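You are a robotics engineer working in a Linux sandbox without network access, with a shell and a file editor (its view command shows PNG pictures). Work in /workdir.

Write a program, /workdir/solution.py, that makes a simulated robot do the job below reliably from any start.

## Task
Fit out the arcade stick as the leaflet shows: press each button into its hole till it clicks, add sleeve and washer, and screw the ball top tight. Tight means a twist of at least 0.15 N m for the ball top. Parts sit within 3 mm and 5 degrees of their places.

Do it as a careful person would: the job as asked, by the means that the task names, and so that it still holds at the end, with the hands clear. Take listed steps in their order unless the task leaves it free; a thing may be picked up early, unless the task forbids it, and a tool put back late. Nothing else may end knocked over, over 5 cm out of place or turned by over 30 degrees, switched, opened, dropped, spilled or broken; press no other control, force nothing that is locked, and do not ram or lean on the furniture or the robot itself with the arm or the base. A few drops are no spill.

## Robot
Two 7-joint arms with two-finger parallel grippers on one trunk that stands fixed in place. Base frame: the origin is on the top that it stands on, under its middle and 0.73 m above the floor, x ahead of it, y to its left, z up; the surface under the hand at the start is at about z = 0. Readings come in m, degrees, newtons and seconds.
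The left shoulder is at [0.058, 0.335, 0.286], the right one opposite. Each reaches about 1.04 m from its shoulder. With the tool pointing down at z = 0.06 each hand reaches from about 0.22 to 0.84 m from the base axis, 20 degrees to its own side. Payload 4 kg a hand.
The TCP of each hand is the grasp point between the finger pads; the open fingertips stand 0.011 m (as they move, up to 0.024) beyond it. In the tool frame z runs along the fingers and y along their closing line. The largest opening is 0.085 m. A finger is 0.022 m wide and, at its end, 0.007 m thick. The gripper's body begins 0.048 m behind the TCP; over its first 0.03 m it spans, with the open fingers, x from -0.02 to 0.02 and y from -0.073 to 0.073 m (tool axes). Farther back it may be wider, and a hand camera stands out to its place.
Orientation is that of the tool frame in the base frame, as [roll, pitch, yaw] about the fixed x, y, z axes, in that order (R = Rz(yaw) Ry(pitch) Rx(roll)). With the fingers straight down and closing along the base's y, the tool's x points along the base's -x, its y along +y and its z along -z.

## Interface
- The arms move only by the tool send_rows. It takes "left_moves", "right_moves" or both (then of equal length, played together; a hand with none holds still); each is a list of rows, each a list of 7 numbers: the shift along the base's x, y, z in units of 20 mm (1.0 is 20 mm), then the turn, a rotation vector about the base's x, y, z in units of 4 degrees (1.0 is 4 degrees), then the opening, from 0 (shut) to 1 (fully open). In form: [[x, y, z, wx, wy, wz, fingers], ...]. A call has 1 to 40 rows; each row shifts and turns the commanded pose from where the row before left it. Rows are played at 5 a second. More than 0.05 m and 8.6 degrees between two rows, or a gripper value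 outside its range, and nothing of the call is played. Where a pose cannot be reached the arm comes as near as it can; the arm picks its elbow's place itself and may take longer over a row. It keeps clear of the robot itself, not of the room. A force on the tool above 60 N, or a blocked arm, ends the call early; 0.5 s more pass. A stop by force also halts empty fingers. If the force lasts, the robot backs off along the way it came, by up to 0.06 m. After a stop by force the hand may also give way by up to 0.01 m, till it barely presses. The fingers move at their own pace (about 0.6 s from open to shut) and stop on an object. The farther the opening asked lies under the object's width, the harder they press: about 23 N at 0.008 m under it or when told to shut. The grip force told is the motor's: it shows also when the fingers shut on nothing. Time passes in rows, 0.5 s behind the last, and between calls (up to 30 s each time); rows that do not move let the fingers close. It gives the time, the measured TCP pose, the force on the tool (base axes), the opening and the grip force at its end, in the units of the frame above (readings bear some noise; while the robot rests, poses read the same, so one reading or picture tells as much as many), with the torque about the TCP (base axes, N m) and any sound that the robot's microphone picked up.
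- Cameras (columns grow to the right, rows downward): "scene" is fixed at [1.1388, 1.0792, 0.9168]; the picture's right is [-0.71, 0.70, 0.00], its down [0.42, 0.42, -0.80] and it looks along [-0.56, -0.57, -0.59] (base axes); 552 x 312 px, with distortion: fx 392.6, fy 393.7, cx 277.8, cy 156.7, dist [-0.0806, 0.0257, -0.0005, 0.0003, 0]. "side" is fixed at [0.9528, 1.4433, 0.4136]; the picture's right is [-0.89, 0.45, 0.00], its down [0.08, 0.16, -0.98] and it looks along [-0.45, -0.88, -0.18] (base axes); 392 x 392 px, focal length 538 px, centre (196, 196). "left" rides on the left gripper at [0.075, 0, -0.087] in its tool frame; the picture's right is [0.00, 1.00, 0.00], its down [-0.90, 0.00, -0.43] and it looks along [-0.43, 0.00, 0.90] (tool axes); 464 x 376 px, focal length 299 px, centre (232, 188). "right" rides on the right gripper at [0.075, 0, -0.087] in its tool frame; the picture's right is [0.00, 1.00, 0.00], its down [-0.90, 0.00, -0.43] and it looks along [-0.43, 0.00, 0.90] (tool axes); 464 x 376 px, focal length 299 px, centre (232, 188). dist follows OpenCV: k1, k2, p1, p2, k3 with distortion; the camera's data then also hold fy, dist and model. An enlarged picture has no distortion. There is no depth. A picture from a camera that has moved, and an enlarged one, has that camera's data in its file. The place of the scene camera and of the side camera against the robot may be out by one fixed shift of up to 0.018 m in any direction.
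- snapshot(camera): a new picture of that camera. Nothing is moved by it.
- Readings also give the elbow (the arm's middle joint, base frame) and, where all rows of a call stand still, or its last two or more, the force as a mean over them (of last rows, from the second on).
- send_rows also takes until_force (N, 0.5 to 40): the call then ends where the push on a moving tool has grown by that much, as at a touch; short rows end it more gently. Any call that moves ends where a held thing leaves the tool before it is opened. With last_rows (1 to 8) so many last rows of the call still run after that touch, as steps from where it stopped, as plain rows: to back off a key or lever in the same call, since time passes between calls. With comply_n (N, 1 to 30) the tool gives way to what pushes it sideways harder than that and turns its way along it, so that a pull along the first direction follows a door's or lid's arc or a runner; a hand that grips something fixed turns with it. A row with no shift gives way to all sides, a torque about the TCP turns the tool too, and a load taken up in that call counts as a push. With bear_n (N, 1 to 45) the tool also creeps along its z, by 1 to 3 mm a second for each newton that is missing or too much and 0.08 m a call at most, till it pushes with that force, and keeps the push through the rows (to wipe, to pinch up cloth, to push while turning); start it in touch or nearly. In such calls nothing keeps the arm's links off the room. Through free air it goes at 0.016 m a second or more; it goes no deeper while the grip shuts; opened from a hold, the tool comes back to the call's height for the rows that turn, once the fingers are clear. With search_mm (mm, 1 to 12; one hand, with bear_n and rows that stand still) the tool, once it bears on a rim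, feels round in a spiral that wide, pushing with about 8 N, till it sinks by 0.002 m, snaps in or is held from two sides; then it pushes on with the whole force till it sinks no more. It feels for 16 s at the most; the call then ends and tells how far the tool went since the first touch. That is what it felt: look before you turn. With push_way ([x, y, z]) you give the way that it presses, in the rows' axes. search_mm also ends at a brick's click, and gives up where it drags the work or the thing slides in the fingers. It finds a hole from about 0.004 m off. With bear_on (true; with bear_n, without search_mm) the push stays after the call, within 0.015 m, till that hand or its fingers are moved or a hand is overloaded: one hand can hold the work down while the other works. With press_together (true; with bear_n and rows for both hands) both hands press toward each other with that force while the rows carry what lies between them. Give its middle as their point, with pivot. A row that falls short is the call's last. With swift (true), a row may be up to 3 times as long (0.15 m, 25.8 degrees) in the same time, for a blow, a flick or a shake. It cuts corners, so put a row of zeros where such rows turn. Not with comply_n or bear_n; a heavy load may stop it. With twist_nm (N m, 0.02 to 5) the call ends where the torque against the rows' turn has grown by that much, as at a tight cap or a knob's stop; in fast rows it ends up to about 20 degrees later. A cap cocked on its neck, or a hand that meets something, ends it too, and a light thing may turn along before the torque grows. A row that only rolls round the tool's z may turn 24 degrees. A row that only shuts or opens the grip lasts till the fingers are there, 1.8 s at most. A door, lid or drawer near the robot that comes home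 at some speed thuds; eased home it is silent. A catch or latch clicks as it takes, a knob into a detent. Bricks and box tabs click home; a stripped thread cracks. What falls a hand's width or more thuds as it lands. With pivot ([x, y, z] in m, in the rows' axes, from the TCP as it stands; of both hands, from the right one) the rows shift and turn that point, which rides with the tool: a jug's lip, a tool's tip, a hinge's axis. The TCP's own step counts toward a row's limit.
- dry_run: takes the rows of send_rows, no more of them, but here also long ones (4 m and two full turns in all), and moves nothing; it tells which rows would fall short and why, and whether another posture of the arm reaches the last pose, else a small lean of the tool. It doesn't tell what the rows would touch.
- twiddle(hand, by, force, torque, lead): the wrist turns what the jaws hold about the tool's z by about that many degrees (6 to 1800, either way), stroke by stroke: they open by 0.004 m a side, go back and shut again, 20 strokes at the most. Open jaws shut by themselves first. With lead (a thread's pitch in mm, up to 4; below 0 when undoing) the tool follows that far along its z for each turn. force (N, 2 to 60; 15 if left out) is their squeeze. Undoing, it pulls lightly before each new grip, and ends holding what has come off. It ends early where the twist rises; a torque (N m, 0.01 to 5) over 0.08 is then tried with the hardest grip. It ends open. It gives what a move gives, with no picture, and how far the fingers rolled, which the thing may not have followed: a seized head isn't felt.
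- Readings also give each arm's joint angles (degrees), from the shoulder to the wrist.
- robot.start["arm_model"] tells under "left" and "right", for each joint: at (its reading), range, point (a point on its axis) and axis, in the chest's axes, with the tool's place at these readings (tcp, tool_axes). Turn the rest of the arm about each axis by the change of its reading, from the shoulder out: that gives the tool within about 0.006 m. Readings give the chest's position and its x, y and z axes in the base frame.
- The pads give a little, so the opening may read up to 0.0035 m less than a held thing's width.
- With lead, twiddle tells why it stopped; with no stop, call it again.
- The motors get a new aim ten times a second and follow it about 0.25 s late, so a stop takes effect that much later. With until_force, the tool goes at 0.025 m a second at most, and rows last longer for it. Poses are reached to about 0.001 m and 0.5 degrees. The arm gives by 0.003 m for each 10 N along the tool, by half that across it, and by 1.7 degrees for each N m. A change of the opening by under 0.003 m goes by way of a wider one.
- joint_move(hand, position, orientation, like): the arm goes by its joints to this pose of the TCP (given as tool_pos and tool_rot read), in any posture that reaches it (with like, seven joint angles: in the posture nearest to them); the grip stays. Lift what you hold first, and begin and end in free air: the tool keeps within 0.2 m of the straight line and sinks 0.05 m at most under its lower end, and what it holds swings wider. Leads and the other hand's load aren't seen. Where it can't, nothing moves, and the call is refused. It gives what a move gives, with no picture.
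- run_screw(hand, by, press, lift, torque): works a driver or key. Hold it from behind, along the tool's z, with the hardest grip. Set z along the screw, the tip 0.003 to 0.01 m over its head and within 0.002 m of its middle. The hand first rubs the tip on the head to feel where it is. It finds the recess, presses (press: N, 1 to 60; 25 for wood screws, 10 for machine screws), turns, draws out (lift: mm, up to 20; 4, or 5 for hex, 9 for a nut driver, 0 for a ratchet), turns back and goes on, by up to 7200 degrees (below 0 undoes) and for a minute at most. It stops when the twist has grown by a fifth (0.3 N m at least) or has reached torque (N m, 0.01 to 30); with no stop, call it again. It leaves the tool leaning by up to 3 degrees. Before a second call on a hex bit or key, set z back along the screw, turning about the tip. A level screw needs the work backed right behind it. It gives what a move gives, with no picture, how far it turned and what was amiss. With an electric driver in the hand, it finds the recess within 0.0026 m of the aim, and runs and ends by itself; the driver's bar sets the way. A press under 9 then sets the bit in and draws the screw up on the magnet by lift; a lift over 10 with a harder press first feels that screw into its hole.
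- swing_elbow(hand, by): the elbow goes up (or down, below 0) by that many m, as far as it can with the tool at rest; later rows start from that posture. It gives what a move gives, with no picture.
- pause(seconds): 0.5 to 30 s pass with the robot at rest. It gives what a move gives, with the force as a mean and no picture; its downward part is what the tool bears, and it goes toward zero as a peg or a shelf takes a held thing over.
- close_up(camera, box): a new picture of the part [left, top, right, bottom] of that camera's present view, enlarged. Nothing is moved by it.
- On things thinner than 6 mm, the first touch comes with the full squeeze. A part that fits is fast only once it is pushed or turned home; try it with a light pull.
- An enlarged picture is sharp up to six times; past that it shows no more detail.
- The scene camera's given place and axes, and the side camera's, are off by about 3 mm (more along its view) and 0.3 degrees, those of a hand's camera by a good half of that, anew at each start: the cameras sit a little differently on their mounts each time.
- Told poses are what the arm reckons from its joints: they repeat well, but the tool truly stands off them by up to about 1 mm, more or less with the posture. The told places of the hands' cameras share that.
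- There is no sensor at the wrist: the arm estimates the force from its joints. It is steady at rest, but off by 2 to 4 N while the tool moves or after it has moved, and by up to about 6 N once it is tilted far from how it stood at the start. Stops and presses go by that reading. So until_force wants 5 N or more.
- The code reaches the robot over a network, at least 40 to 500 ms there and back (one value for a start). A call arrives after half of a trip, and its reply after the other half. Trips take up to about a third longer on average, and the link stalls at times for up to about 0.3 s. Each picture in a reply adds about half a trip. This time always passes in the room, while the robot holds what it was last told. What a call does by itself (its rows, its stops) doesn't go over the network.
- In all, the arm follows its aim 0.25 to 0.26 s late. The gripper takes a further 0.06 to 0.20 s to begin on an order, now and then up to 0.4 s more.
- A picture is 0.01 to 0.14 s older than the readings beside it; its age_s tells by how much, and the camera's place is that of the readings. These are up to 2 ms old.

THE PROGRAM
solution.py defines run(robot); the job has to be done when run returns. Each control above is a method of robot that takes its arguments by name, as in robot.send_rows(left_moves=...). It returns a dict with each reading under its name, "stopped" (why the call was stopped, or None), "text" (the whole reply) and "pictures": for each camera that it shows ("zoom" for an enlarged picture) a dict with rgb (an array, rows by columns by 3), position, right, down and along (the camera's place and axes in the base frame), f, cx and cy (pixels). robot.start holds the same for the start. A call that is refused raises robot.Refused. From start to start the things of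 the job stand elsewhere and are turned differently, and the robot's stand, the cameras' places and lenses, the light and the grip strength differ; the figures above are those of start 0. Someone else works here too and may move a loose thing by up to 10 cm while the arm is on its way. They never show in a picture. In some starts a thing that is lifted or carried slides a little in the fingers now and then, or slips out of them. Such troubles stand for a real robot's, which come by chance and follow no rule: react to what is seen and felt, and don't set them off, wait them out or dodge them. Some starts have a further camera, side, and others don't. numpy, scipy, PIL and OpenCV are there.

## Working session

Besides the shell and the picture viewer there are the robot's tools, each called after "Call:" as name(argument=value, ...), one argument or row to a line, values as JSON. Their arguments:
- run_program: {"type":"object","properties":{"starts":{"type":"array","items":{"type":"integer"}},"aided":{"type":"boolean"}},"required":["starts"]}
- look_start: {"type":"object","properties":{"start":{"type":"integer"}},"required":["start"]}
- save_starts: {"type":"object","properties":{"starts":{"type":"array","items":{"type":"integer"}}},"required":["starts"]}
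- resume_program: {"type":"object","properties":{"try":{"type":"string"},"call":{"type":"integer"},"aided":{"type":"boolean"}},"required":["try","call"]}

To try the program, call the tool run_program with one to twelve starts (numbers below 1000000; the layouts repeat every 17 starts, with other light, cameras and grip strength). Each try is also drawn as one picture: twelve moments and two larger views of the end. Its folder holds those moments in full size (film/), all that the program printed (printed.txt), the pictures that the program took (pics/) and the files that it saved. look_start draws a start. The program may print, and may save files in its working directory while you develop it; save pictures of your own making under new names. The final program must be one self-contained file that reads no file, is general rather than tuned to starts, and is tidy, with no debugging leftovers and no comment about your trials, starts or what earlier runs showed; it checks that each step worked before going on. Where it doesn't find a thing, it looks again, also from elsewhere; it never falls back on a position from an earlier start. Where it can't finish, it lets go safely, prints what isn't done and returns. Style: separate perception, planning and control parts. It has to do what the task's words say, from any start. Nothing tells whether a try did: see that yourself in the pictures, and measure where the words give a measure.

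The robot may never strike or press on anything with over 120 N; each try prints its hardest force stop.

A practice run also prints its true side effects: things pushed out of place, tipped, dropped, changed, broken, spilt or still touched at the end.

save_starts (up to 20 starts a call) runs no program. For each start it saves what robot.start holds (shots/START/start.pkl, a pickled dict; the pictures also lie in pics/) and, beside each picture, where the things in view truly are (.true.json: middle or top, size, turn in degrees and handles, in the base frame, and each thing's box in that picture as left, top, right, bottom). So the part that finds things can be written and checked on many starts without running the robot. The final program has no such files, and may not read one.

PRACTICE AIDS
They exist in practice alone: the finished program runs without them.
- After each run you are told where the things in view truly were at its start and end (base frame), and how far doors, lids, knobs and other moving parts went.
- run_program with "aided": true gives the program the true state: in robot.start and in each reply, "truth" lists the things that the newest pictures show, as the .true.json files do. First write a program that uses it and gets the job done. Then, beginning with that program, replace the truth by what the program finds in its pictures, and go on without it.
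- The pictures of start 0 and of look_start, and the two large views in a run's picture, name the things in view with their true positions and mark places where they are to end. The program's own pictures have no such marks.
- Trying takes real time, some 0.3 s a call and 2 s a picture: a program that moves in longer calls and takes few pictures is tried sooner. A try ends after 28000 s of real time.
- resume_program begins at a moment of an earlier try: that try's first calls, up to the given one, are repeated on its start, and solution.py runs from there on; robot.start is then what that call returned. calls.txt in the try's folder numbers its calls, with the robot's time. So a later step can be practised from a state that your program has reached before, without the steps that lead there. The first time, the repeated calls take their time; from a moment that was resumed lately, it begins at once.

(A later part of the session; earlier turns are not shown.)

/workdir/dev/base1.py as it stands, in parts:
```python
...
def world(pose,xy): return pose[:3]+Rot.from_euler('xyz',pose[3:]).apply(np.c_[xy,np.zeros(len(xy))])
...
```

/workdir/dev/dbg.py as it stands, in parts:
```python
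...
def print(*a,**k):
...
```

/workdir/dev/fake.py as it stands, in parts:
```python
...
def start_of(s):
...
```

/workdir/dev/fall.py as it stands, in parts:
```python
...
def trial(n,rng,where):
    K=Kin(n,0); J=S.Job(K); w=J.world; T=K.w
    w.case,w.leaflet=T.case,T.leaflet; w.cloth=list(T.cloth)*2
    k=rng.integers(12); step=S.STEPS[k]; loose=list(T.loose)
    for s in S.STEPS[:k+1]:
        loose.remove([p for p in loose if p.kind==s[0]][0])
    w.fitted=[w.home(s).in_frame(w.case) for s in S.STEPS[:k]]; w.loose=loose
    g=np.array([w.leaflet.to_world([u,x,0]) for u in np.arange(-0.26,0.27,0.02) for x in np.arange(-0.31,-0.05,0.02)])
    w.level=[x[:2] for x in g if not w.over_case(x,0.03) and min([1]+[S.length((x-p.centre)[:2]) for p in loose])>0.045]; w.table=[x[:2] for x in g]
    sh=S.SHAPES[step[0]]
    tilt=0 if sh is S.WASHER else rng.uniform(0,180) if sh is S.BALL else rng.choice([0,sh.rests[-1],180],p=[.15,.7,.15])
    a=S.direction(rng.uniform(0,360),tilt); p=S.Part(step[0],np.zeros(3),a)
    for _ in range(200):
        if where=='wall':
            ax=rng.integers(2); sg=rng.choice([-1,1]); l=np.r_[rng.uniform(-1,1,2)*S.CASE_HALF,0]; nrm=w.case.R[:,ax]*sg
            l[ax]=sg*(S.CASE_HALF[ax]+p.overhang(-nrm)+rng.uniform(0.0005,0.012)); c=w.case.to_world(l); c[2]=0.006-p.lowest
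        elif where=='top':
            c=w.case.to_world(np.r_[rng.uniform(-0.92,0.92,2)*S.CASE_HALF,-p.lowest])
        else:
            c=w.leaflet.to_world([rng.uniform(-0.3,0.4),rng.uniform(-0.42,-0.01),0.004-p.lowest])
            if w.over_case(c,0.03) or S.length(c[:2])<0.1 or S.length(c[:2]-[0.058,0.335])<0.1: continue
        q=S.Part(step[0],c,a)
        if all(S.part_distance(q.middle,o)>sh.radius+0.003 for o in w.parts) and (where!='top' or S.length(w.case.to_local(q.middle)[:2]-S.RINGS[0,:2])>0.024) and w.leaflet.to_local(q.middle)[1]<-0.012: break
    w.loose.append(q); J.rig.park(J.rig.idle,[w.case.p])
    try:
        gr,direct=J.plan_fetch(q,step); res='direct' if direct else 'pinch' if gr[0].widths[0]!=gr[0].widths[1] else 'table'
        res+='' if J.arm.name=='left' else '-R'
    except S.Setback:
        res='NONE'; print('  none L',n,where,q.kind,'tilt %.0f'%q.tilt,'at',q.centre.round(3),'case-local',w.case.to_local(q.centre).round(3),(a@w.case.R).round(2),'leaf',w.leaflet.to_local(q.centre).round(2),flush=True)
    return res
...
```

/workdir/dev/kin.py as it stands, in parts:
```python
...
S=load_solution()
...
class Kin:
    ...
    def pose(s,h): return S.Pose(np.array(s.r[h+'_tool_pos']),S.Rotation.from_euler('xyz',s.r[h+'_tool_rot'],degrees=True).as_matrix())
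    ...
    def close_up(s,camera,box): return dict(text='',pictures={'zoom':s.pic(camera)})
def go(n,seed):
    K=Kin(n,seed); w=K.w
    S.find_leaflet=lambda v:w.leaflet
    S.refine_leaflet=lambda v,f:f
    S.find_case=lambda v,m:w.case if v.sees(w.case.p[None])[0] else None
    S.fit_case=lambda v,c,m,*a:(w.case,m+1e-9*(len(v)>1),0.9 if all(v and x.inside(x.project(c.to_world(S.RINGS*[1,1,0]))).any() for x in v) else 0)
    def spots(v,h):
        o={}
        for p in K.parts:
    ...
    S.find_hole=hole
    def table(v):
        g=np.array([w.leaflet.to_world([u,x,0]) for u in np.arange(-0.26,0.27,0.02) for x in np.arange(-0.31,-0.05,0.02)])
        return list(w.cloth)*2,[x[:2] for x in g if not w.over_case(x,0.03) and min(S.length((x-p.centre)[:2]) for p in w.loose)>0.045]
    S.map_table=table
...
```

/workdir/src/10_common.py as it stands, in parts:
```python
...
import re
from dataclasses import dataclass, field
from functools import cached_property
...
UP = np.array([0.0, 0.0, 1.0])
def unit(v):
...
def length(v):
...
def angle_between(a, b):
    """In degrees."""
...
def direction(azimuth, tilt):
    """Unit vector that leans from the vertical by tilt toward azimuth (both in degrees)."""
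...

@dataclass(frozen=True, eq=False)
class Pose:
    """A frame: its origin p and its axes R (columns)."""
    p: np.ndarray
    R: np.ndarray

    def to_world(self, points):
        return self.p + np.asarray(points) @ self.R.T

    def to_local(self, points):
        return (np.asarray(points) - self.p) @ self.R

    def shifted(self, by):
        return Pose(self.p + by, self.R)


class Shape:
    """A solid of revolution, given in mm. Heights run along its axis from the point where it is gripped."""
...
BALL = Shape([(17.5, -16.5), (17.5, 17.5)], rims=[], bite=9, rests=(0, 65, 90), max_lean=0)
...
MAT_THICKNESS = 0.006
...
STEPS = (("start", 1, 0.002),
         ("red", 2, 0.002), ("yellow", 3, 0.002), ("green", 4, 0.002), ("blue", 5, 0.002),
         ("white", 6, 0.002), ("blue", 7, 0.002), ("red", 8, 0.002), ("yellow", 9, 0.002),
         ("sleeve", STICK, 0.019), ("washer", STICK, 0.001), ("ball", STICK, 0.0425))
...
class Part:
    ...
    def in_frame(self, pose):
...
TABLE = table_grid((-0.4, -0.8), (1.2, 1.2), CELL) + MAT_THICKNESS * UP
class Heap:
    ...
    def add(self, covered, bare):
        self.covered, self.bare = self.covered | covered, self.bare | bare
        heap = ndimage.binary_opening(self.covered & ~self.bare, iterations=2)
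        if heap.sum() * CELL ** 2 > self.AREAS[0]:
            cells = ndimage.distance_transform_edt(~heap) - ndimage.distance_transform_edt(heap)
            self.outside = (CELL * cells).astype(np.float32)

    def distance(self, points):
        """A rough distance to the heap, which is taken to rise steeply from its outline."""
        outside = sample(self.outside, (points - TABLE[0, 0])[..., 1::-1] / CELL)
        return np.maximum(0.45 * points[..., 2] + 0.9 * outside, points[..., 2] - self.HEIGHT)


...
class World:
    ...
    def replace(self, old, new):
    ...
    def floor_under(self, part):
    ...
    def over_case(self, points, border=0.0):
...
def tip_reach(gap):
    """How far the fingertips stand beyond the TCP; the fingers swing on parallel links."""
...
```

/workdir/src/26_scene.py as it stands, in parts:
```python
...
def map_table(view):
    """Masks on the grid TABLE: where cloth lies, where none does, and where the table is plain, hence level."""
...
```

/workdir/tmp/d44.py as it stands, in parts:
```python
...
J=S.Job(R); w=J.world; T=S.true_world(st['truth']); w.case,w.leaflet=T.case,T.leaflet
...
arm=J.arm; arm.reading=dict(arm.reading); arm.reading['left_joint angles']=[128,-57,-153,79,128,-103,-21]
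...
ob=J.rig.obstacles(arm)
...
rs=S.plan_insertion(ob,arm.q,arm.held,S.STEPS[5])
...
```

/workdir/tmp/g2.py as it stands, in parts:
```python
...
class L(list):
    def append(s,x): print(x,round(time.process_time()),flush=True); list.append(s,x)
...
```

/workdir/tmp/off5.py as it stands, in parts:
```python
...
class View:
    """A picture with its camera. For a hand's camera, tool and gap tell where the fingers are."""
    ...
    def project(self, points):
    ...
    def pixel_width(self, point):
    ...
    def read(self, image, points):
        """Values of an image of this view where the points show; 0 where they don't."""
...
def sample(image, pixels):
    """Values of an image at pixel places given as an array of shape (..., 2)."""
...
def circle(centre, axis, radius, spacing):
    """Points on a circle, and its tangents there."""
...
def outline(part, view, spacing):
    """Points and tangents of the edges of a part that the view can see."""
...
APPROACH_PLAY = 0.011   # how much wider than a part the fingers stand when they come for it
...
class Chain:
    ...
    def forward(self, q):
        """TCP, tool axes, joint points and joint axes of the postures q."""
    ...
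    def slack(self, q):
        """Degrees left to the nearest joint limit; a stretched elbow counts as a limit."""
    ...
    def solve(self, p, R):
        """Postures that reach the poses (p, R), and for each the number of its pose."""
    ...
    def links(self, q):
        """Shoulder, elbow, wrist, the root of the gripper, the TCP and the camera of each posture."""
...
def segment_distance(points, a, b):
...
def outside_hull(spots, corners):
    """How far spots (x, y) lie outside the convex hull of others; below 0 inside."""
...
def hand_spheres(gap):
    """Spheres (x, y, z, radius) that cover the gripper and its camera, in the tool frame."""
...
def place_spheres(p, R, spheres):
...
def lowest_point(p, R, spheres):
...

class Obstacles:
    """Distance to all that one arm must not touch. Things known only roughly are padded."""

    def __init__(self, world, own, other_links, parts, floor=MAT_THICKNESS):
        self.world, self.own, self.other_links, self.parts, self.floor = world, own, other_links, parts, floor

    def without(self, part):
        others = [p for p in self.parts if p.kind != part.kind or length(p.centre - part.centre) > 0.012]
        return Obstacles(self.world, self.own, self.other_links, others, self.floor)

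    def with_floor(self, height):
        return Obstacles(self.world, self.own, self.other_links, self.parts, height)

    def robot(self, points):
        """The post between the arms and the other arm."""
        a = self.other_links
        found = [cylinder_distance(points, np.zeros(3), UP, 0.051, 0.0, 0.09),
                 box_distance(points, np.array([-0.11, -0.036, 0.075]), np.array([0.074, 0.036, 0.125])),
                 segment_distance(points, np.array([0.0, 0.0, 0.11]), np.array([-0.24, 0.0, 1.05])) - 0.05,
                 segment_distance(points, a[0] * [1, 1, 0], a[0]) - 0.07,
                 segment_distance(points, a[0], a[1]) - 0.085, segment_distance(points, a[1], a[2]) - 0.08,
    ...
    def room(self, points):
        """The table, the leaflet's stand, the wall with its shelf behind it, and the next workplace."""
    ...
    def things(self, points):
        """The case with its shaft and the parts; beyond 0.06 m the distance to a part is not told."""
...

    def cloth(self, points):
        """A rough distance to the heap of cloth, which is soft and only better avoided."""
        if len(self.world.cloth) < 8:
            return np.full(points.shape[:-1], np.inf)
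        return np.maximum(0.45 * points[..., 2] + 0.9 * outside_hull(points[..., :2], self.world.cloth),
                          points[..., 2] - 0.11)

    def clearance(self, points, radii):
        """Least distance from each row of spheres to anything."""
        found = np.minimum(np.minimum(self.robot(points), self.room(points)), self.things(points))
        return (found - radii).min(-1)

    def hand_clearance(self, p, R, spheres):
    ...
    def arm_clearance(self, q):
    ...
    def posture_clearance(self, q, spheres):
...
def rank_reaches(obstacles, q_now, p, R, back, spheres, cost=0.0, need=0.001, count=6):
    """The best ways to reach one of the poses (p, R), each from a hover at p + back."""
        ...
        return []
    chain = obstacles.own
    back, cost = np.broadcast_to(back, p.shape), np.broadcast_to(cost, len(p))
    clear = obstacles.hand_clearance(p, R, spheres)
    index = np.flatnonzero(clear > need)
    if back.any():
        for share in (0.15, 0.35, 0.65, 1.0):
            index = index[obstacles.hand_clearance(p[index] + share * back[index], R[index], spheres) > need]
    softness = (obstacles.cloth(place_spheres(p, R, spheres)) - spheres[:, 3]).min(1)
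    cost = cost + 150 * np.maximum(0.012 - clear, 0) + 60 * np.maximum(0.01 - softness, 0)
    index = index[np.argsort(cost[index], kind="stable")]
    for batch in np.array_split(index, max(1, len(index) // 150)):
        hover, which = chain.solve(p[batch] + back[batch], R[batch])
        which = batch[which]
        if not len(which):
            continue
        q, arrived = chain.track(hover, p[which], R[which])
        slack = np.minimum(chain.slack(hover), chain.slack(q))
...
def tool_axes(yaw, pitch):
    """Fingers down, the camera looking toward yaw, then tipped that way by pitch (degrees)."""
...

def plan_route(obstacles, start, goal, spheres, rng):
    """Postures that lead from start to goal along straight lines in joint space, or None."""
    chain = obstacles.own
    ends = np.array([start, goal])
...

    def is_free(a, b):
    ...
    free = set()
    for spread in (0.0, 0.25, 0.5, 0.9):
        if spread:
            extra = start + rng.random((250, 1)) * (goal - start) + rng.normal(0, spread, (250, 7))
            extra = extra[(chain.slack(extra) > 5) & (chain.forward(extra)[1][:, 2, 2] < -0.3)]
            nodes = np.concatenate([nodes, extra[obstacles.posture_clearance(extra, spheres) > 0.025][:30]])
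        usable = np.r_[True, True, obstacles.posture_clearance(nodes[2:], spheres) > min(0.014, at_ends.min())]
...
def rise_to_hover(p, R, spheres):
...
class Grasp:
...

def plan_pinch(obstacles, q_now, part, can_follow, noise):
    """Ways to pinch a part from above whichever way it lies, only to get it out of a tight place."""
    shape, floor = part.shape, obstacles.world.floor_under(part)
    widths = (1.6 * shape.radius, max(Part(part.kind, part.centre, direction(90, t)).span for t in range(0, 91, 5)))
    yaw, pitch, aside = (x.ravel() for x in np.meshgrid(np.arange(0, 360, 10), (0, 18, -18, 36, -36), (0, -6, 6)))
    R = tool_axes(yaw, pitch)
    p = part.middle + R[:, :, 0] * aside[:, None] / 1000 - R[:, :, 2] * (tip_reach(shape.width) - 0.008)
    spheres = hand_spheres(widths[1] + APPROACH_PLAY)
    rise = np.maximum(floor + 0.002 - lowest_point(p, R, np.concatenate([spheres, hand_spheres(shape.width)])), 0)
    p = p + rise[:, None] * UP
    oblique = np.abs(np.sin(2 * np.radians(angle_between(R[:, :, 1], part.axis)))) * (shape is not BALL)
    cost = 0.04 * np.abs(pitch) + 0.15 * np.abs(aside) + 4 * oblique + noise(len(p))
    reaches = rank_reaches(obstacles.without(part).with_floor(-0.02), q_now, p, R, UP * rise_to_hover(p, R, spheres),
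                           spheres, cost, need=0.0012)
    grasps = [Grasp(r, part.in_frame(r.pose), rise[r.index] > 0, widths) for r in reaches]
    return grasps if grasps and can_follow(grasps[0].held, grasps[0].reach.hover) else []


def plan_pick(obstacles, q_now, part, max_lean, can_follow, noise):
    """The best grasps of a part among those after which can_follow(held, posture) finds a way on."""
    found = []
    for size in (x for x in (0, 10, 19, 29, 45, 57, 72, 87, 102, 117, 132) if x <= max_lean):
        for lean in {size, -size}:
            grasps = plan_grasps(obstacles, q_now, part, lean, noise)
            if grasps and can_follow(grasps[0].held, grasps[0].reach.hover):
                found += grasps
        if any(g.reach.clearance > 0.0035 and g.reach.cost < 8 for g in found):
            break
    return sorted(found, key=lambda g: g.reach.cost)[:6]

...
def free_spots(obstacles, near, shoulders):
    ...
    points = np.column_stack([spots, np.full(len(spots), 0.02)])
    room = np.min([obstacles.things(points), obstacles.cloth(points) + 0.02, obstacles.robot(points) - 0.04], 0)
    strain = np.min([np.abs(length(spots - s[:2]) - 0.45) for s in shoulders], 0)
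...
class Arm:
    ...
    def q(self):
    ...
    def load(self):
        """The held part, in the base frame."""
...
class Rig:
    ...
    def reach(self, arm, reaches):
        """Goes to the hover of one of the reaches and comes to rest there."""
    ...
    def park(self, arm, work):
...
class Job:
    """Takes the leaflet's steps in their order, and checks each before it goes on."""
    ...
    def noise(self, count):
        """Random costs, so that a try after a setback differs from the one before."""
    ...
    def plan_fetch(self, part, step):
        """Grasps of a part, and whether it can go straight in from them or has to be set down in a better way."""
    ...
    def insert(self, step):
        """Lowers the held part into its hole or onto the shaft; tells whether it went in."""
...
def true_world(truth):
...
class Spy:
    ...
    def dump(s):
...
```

View /workdir/tmp/a.png

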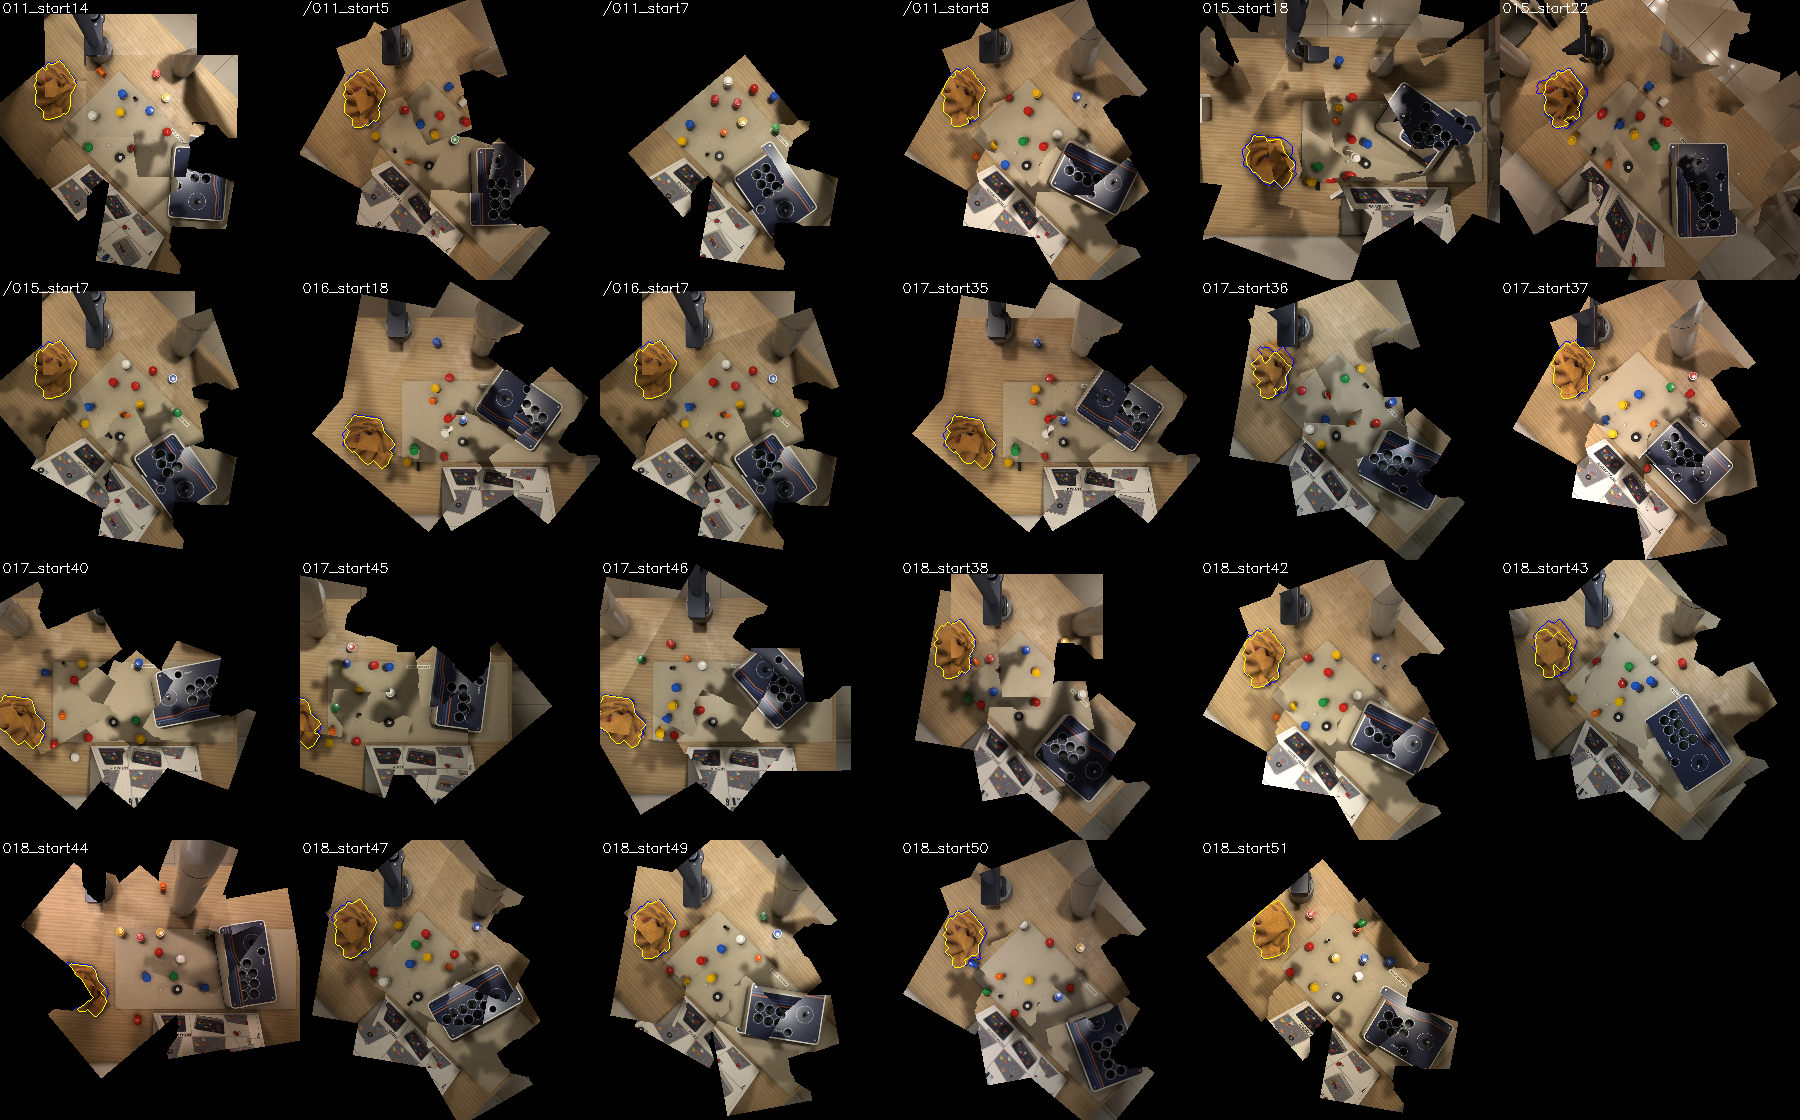

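```bash
cd /workdir; python3 - <<'P'
import sys; sys.path.insert(0,'dev'); from ed import *
sub(C,"from dataclasses import dataclass, field","from dataclasses import dataclass, field, replace")
sub(PL,'''class Obstacles:
    """Distance to all that one arm must not touch. Things known only roughly are padded."""

    def __init__(self, world, own, other_links, parts, floor=MAT_THICKNESS):
        self.world, self.own, self.other_links, self.parts, self.floor = world, own, other_links, parts, floor

    def without(self, part):
        others = [p for p in self.parts if p.kind != part.kind or length(p.centre - part.centre) > 0.012]
        return Obstacles(self.world, self.own, self.other_links, others, self.floor)

    def with_floor(self, height):
        return Obstacles(self.world, self.own, self.other_links, self.parts, height)
''','''@dataclass
class Obstacles:
    """Distance to all that one arm must not touch. Things known only roughly are padded."""
    world: World
    own: Chain
    other_links: np.ndarray
    parts: list
    floor: float = MAT_THICKNESS
    cloth_give: float = 0.0     # how far the hand may brush into the cloth

    def without(self, part):
        return replace(self, parts=[p for p in self.parts
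                                    if p.kind != part.kind or length(p.centre - part.centre) > 0.012])

    def with_floor(self, height):
        return replace(self, floor=height)
''')
sub(PL,'''    def cloth(self, points):
        """A rough distance to the heap of cloth, which is soft and only better avoided."""
        if len(self.world.cloth) < 8:
            return np.full(points.shape[:-1], np.inf)
        return np.maximum(0.45 * points[..., 2] + 0.9 * outside_hull(points[..., :2], self.world.cloth),
                          points[..., 2] - 0.11)

''','')
sub(PL,'''        found = np.minimum(np.minimum(self.robot(points), self.room(points)), self.things(points))
        return (found - radii).min(-1)''','''        found = np.min([self.robot(points), self.room(points), self.things(points),
                        self.world.cloth.distance(points) + self.cloth_give], 0)
        return (found - radii).min(-1)''')
sub(PL,'''    softness = (obstacles.cloth(place_spheres(p, R, spheres)) - spheres[:, 3]).min(1)
    cost = cost + 150 * np.maximum(0.012 - clear, 0) + 60 * np.maximum(0.01 - softness, 0)
''','''    cost = cost + 150 * np.maximum(0.012 - clear, 0)
''')
sub(PL,"obstacles.cloth(points) + 0.02,","world.cloth.distance(points) - 0.01,")
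s=open(PL).read(); a=s.index('def plan_pinch'); b=s.index('def plan_pick')
s=s[:a]+'''def plan_pinch(obstacles, q_now, part, can_follow, noise):
    """Ways to pinch a part from above whichever way it lies, only to get it out of a tight place."""
    shape, floor, cloth = part.shape, obstacles.world.floor_under(part), obstacles.world.cloth
    obstacles = replace(obstacles.without(part), floor=-0.02, cloth_give=0.04)
    widest = max(Part(part.kind, part.centre, direction(90, tilt)).span for tilt in range(0, 91, 5))
    grasps = []
    for width, asides in ((shape.width + 0.002, (0, -5, 5, -10, 10)), (widest, (0, -6, 6))):
        heading = np.degrees(np.arctan2(part.axis[1], part.axis[0]))
        yaw, pitch, aside = (x.ravel() for x in np.meshgrid(heading + np.arange(0, 360, 10), (0, 18, -18, 36, -36),
                                                            asides))
        R = tool_axes(yaw, pitch)
        p = part.middle + R[:, :, 0] * aside[:, None] / 1000 - R[:, :, 2] * (tip_reach(shape.width) - 0.008)
        spheres = hand_spheres(width + APPROACH_PLAY)
        rise = floor + 0.002 - lowest_point(p, R, np.concatenate([spheres, hand_spheres(shape.width)]))
        p = p + np.maximum(rise, 0)[:, None] * UP
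        oblique = np.abs(np.sin(2 * np.radians(angle_between(R[:, :, 1], part.axis)))) * (shape is not BALL)
        to_cloth = cloth.distance(place_spheres(p, R, spheres)) - spheres[:, 3]
        cost = (0.04 * np.abs(pitch) + 0.15 * np.abs(aside) + 4 * oblique + noise(len(p))
                + 500 * np.maximum(0.006 - to_cloth[:, spheres[:, 3] == 0].min(1), 0)
                + 150 * np.maximum(0.006 - to_cloth.min(1), 0))
        fits = np.flatnonzero([part.in_frame(Pose(part.centre, axes)).span <= width + 1e-4 for axes in R])
        p, R, cost, rise = p[fits], R[fits], cost[fits], rise[fits]
        grasps += [Grasp(r, part.in_frame(r.pose), rise[r.index] > 0, (1.6 * shape.radius, width)) for r in
                   rank_reaches(obstacles, q_now, p, R, UP * rise_to_hover(p, R, spheres), spheres, cost, 0.0012)]
    grasps = sorted(grasps, key=lambda g: g.reach.cost)[:6]
    return grasps if grasps and can_follow(grasps[0].held, grasps[0].reach.hover) else []


'''+s[b:]
open(PL,'w').write(s)
sub(PL,'''    for spread in (0.0, 0.25, 0.5, 0.9):
        if spread:
''','''    for spread in (0.0, 0.25, 0.5, 0.9):
        if spread == 0.5:
            nodes = np.concatenate([nodes, *map(turning_points, ends)])
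        if spread:
''')
sub(PL,'''def plan_route(''','''def turning_points(q):
    """Postures near q with the upper arm upright or the wrist straight, where joints can swing round in place."""
    found = []
    for straightened in ([1], [5], [1, 5]):
        for bend in np.radians([112, 124, 136]):
            found.append(q.copy())
            found[-1][straightened] = 0.1 * np.sign(q[straightened])
            found[-1][3] = bend
    return np.array(found)


def plan_route(''')
s=open('dev/kin.py').read()
s=s.replace("""        return list(w.cloth)*2,[x[:2] for x in g if not w.over_case(x,0.03) and min(S.length((x-p.centre)[:2]) for p in w.loose)>0.045]""",
"""        G=S.TABLE[::5,::5]; l=w.leaflet.to_local(G); ok=(abs(l[...,0])<0.27)&(l[...,1]>-0.31)&(l[...,1]<-0.05)&~w.over_case(G,0.03)
        for p in w.loose: ok&=S.length((G-p.centre)[...,:2])>0.045
        L=np.zeros(S.TABLE.shape[:2],bool); L[::5,::5]=ok
        return CL,~CL,L""").replace("    def table(v):\n","    CL=shirt_mask(n)\n    def table(v):\n").replace("def go(n,seed):","""def shirt_mask(n):
    T=start_of(n)['truth']; c=np.array([t for t in T if 'shirt' in t['name']][0]['centre']); w=S.true_world(T)
    m,c0,R0=pickle.load(open('/workdir/tmp/shirt.pkl','rb'))
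    src=c0+((S.TABLE-c)@w.leaflet.R)@R0.T
    return S.sample(m.astype(np.float32),(src-S.TABLE[0,0])[...,1::-1]/S.CELL)>0.5
def go(n,seed):""")
open('dev/kin.py','w').write(s)
s=open('dev/fall.py').read().replace("w.cloth=list(T.cloth)*2","m=shirt_mask(n); w.cloth.add(m,~m)"); open('dev/fall.py','w').write(s)
P
cat > tmp/cl3.py <<'P'
import sys; sys.path.insert(0,'/workdir/dev')
sys.argv=sys.argv[:1]
from kin import *
import cv2
V=[S.View(p,np.zeros(6),S.Pose(a,b),0.085) for p,a,b in pickle.load(open('/workdir/tmp/v38.pkl','rb'))]
K=Kin(4,0); J=S.Job(K); w=J.world; T=K.w; w.case,w.leaflet,w.loose=T.case,T.leaflet,[p for p in T.loose if p.kind!='start']
for v in V:
    c,b,l=S.map_table(v); w.cloth.add(c,b); w.level+=list(S.TABLE[::5,::5][l[::5,::5],:2])
c=np.array([t for t in K.start['truth'] if 'shirt' in t['name']][0]['centre'])
pickle.dump((w.cloth.outside<0,c,w.leaflet.R),open('/workdir/tmp/shirt.pkl','wb'))
w.table=[p.centre[:2] for p in T.loose]+[w.case.p[:2]]
part=S.Part('start',np.array([198.6,-102.4,13.7])/1000,S.unit([-0.755,-0.652,0.08])); w.loose.append(part)
J.rig.park(J.rig.idle,[w.leaflet.to_world([u,v,0]) for u,v in S.NEAR_AIMS])
t=time.time(); gr,direct=J.plan_fetch(part,S.STEPS[0]); print(J.arm.name,direct,time.time()-t)
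for g in gr: print('cost %.1f clear %.1f'%(g.reach.cost,g.reach.clearance*1000),g.widths,'held',(g.held.middle*1000).round(),g.held.axis.round(2),'tool z',g.reach.pose.R[:,2].round(2),'cam side',g.reach.pose.R[:,0].round(2),g.low)
g=gr[0]; sp=S.hand_spheres(g.widths[1]+S.APPROACH_PLAY); P=S.place_spheres(g.reach.pose.p[None],g.reach.pose.R[None],sp)[0]
print((1000*(w.cloth.distance(P)-sp[:,3])).round())
tiles=[]
for v in V[1:]:
    im=cv2.resize(np.ascontiguousarray(v.rgb[:,:,::-1]).astype(np.uint8),None,fx=4,fy=4,interpolation=cv2.INTER_CUBIC); pr=lambda x:tuple(((v.project(x)+0.5)*4).astype(int))
    for x in S.TABLE[abs(w.cloth.outside)<0.0041]: cv2.circle(im,pr(x),1,(255,255,0),-1)
    for x,s in zip(P,sp): cv2.circle(im,pr(x),max(2,int(4*s[3]/v.pixel_width(x))),(0,255,0) if s[3]==0 else (255,0,255),1)
    u,vv=pr(part.middle); im=np.pad(im,((300,300),(300,300),(0,0))); tiles.append(im[vv:vv+600,u:u+600])
cv2.imwrite('/workdir/tmp/a.png',np.hstack([t for t in tiles if t.shape[:2]==(600,600)]))
P
export OMP_NUM_THREADS=1 OPENBLAS_NUM_THREADS=1; python3 tmp/cl3.py; python3 tmp/d44.py
```

```text
left False 2.506061315536499
cost 8.5 clear 1.8 (np.float64(0.027), np.float64(0.027)) held [ 9.  1. 24.] [-0.95 -0.   -0.31] tool z [ 0.39 -0.09 -0.92] cam side [0.67 0.71 0.21] True
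cost 8.9 clear 1.5 (np.float64(0.027), np.float64(0.027)) held [-10.  -1.  19.] [ 1.   -0.   -0.05] tool z [ 0.21 -0.27 -0.94] cam side [-0.74 -0.67  0.03] True
cost 8.9 clear 1.5 (np.float64(0.027), np.float64(0.027)) held [10.  1. 19.] [-1.   -0.   -0.05] tool z [ 0.21 -0.27 -0.94] cam side [ 0.74  0.67 -0.03] True
cost 10.8 clear 1.5 (np.float64(0.027), np.float64(0.027)) held [-10.  -1.  19.] [ 1.   -0.   -0.05] tool z [ 0.21 -0.27 -0.94] cam side [-0.74 -0.67  0.03] True
cost 10.8 clear 1.5 (np.float64(0.027), np.float64(0.027)) held [10.  1. 19.] [-1.   -0.   -0.05] tool z [ 0.21 -0.27 -0.94] cam side [ 0.74  0.67 -0.03] True
cost 11.4 clear 1.8 (np.float64(0.027), np.float64(0.027)) held [ 9.  1. 24.] [-0.95 -0.   -0.31] tool z [ 0.39 -0.09 -0.92] cam side [0.67 0.71 0.21] True
[  6.   2.   2.  15.   7.   9.  22.  21.  22.   9.  15.  21.  16.  23.  28.  17.  15.  26.  22.  22.  25.  31.  32.  35.  40.  43.  46.  26.  29.  32.  35.  38.  42.  33.  40.  61.  30.  36.  56.
  19. 114. 104. 129. 114.]
[[-175.  175.]
 [-126.  126.]
 [-175.  175.]
 [   2.  145.]
 [-175.  175.]
 [-117.  117.]
 [-175.  175.]]
start clear [0.0216] [0.1086] [0.491 0.42  0.   ] [0.302 0.568 0.058]
[-13.  20.   0. 123.  37.  52.  49.] 5.000624997935814 [0.02] None 0.6328339576721191
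[-15.  23.   0. 118.  31.  57.  45.] 5.058655793583784 [0.02] None 0.5998401641845703
[-12.  17.   0. 129.  43.  46.  54.] 5.098799910173989 [0.02] None 0.6228039264678955
[-18.  26.   0. 113.  27.  62.  40.] 5.111954722956761 [0.02] None 0.6679525375366211
[-21.  28.   0. 108.  22.  67.  35.] 5.1608779598730115 [0.02] None 0.5666205883026123
[ 141.  -31. -139.  112.  -39.   74.  -16.] 5.206509504502262 [0.02] 4 0.13050532341003418
```

View /workdir/tmp/a.png

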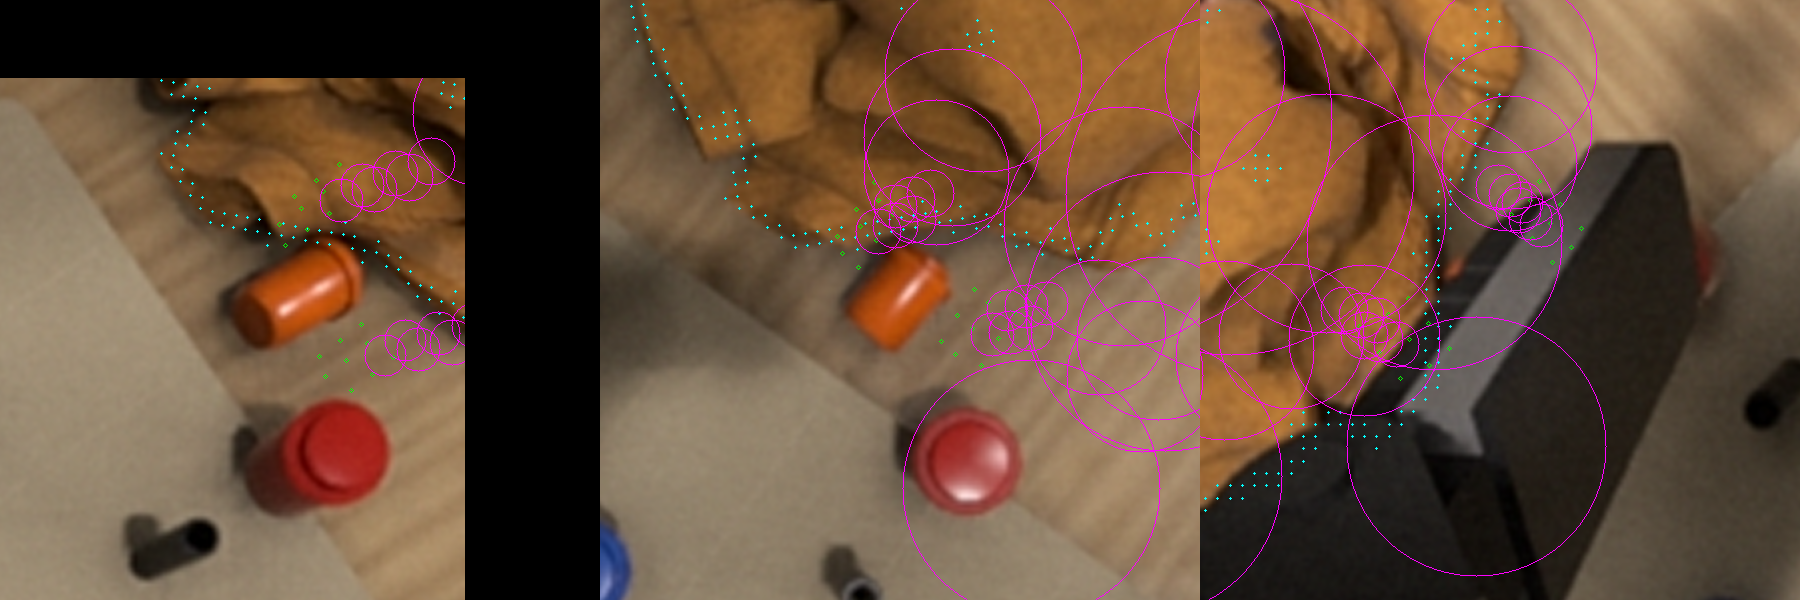

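```bash
cd /workdir; python3 - <<'P'
import sys; sys.path.insert(0,'dev'); from ed import *
sub(C,"        heap = ndimage.binary_opening(self.covered & ~self.bare, iterations=2)","        heap = ndimage.binary_opening(ndimage.binary_fill_holes(self.covered & ~self.bare), iterations=2)")
sub(C,'''        """A rough distance to the heap, which is taken to rise steeply from its outline."""''','''        """A rough distance to the heap, which is taken to rise steeply from a low rim."""''')
sub(C,"np.maximum(0.45 * points[..., 2] + 0.9 * outside, points[..., 2] - self.HEIGHT)","np.maximum(0.45 * np.maximum(points[..., 2] - 0.02, 0) + 0.9 * outside, points[..., 2] - self.HEIGHT)")
P
cat >> tmp/d44.py <<'P'
o=ob.with_floor(S.HOVER-0.02)
for q in (arm.q,rs[0].hover):
    T=S.turning_points(q); p,R,_,_=arm.chain.forward(T)
    print(np.c_[np.degrees(T).round(),p.round(2),R[:,2,2].round(2),o.hand_clearance(p,R,arm.spheres).round(3),o.arm_clearance(T).round(3)])
    for t in T:
        Q=np.linspace(q,t,40); pp=arm.chain.forward(Q)[0]; print('%.3f %.3f %.3f |'%(pp[:,2].min()-min(pp[0,2],pp[-1,2]),S.segment_distance(pp,pp[0],pp[-1]).max(),o.posture_clearance(Q,arm.spheres).min()),end=' ')
    print()
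print(arm.chain.pose(arm.q).p,arm.chain.pose(rs[0].hover).p)
P
export OMP_NUM_THREADS=1 OPENBLAS_NUM_THREADS=1; python3 tmp/cl3.py; python3 tmp/d44.py | tail -22
```

```text
left False 2.8228859901428223
cost 5.7 clear 21.6 (np.float64(0.0216), np.float64(0.03604319767883138)) held [ 0.  0. 16.] [-0.86 -0.5  -0.08] tool z [ 0.  0. -1.] cam side [0.33 0.94 0.  ] False
cost 5.7 clear 26.9 (np.float64(0.0216), np.float64(0.03604319767883138)) held [-0.  0. 16.] [-0.76 -0.64 -0.08] tool z [ 0.  0. -1.] cam side [0.16 0.99 0.  ] False
cost 5.8 clear 12.8 (np.float64(0.0216), np.float64(0.03604319767883138)) held [ 0.  0. 16.] [-0.85 -0.5   0.19] tool z [-0.1  -0.29 -0.95] cam side [ 0.31  0.9  -0.31] True
cost 5.9 clear 10.4 (np.float64(0.0216), np.float64(0.03604319767883138)) held [-6.  0. 16.] [-0.94 -0.34 -0.08] tool z [ 0.  0. -1.] cam side [0.49 0.87 0.  ] False
cost 5.9 clear 15.6 (np.float64(0.0216), np.float64(0.03604319767883138)) held [-6.  0. 16.] [-0.86 -0.5  -0.08] tool z [ 0.  0. -1.] cam side [0.33 0.94 0.  ] False
cost 5.9 clear 27.4 (np.float64(0.0216), np.float64(0.03604319767883138)) held [-0.  0. 16.] [-0.64 -0.76 -0.08] tool z [ 0.  0. -1.] cam side [-0.01  1.    0.  ] False
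[  9.   7.   5.  18.  16.  15.  28.  26.  25.   7.  11.  16.  15.  20.  24.  14.  20.  36.  19.  17.  16.  28.  26.  26.  37.  36.  35.  16.  21.  25.  25.  30.  34.  24.  28.  41.  31.  39.  55.
  14. 111. 104. 129. 118.]
[ 141.  -31. -139.  112.  -39.   74.  -16.] 5.206509504502262 [0.02] 4 0.13942861557006836
[[ 128.      -6.    -153.     112.     128.    -103.     -21.       0.35     0.44     0.42    -0.47     0.164    0.131]
 [ 128.      -6.    -153.     124.     128.    -103.     -21.       0.34     0.38     0.39    -0.36     0.151    0.108]
 [ 128.      -6.    -153.     136.     128.    -103.     -21.       0.33     0.32     0.39    -0.24     0.125    0.086]
 [ 128.     -57.    -153.     112.     128.      -6.     -21.       0.15     0.8     -0.06    -0.94    -0.202   -0.013]
 [ 128.     -57.    -153.     124.     128.      -6.     -21.       0.1      0.68    -0.07    -0.95    -0.215   -0.023]
 [ 128.     -57.    -153.     136.     128.      -6.     -21.       0.06     0.56    -0.06    -0.93    -0.201   -0.016]
 [ 128.      -6.    -153.     112.     128.      -6.     -21.       0.22     0.89     0.4     -0.51     0.219    0.251]
 [ 128.      -6.    -153.     124.     128.      -6.     -21.       0.2      0.81     0.3     -0.68     0.164    0.263]
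 [ 128.      -6.    -153.     136.     128.      -6.     -21.       0.18     0.72     0.21    -0.82     0.072    0.23 ]]
0.000 0.037 0.022 | 0.000 0.038 0.022 | 0.000 0.037 0.022 | -0.009 0.087 -0.211 | -0.009 0.092 -0.224 | -0.018 0.103 -0.219 | -0.002 0.094 0.015 | -0.004 0.074 0.011 | -0.007 0.058 0.005 | 
[[-13.      6.      0.    112.     37.     52.     49.      0.42    0.56    0.3    -0.85    0.159   0.059]
 [-13.      6.      0.    124.     37.     52.     49.      0.33    0.54    0.23   -0.88    0.092   0.123]
 [-13.      6.      0.    136.     37.     52.     49.      0.23    0.52    0.19   -0.88    0.047   0.139]
 [-13.     20.      0.    112.     37.      6.     49.      0.63    0.48    0.25   -0.72   -0.051   0.087]
 [-13.     20.      0.    124.     37.      6.     49.      0.53    0.46    0.16   -0.85   -0.008   0.128]
 [-13.     20.      0.    136.     37.      6.     49.      0.42    0.43    0.1    -0.94   -0.034   0.153]
 [-13.      6.      0.    112.     37.      6.     49.      0.62    0.48    0.39   -0.53   -0.003   0.058]
 [-13.      6.      0.    124.     37.      6.     49.      0.55    0.46    0.29   -0.7     0.04    0.123]
 [-13.      6.      0.    136.     37.      6.     49.      0.45    0.44    0.2    -0.83    0.066   0.185]]
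0.000 0.011 0.020 | 0.000 0.002 0.020 | 0.000 0.003 0.020 | -0.005 0.037 -0.051 | -0.020 0.024 -0.008 | -0.000 0.017 -0.035 | 0.000 0.056 -0.003 | -0.000 0.036 0.019 | -0.006 0.022 0.014 | 
[0.4138 0.6051 0.1398] [0.3091 0.536  0.1593]
```

View /workdir/tmp/a.png

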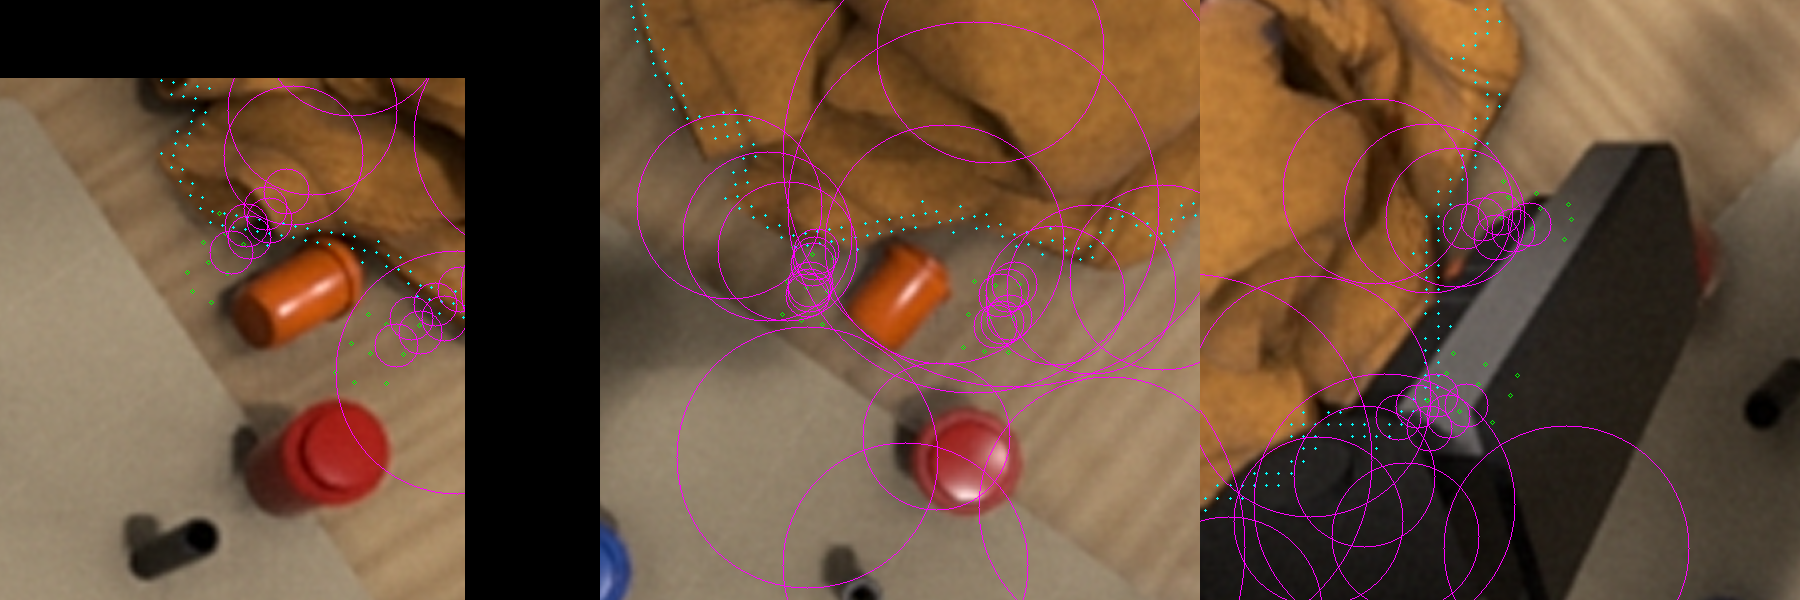

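```bash
cd /workdir; cat > tmp/rt.py <<'P'
import sys; sys.path.insert(0,'/workdir/dev')
sys.argv=sys.argv[:1]
from kin import *
rng=np.random.default_rng(0); res=[]
tp=S.turning_points
for n in (10,4,1,7):
    K=Kin(n,0); J=S.Job(K); w=J.world; T=K.w; w.case,w.leaflet,w.loose=T.case,T.leaflet,T.loose
    J.rig.park(J.rig.idle,[w.leaflet.to_world([u,v,0]) for u,v in S.NEAR_AIMS]); arm=J.arm; o=J.rig.obstacles(arm).with_floor(S.HOVER-0.02); sp=S.hand_spheres(0.04)
    if n==10: print(arm.chain.signs)
    p=np.array([w.leaflet.to_world([rng.uniform(-0.3,0.3),rng.uniform(-0.42,-0.06),0.15]) for _ in range(300)]); R=S.tool_axes(rng.uniform(0,360,300),rng.choice([0,0,0,20,-20,45,-45],300))
    q,_=arm.chain.solve(p,R); q=q[(o.posture_clearance(q,sp)>0.015)&(arm.chain.slack(q)>10)&(arm.chain.links(q)[:,1,2]>0.5)]
    for _ in range(45):
        a,b=q[rng.integers(len(q),size=2)]; d=np.degrees(a-b)*arm.chain.signs
        S.turning_points=tp; r1=S.plan_route(o,a,b,sp,np.random.default_rng(1))
        S.turning_points=lambda q:np.zeros((0,7)); r0=S.plan_route(o,a,b,sp,np.random.default_rng(1))
        res.append((abs(d[0]+d[2]),abs(d[4]+d[6]),r0 is not None,r1 is not None,len(r1 or [])))
res=np.array(res,float)
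for lo,hi in((0,40),(40,80),(80,120),(120,180),(180,240),(240,700)):
    k=(res[:,0]>=lo)&(res[:,0]<hi); print(lo,hi,k.sum(),res[k,2:].mean(0) if k.any() else '')
P
export OMP_NUM_THREADS=1 OPENBLAS_NUM_THREADS=1; timeout 500 python3 tmp/rt.py
```

```text
[-1.  1.  1.  1.  1.  1.  1.]
0 40 85 [0.9294 0.9294 1.9059]
40 80 51 [0.9608 0.9608 1.9804]
80 120 18 [0.9444 0.9444 1.8889]
120 180 7 [0.8571 0.8571 1.8571]
180 240 2 [0.5 0.5 1.5]
240 700 17 [0.1765 0.1765 0.5294]
```

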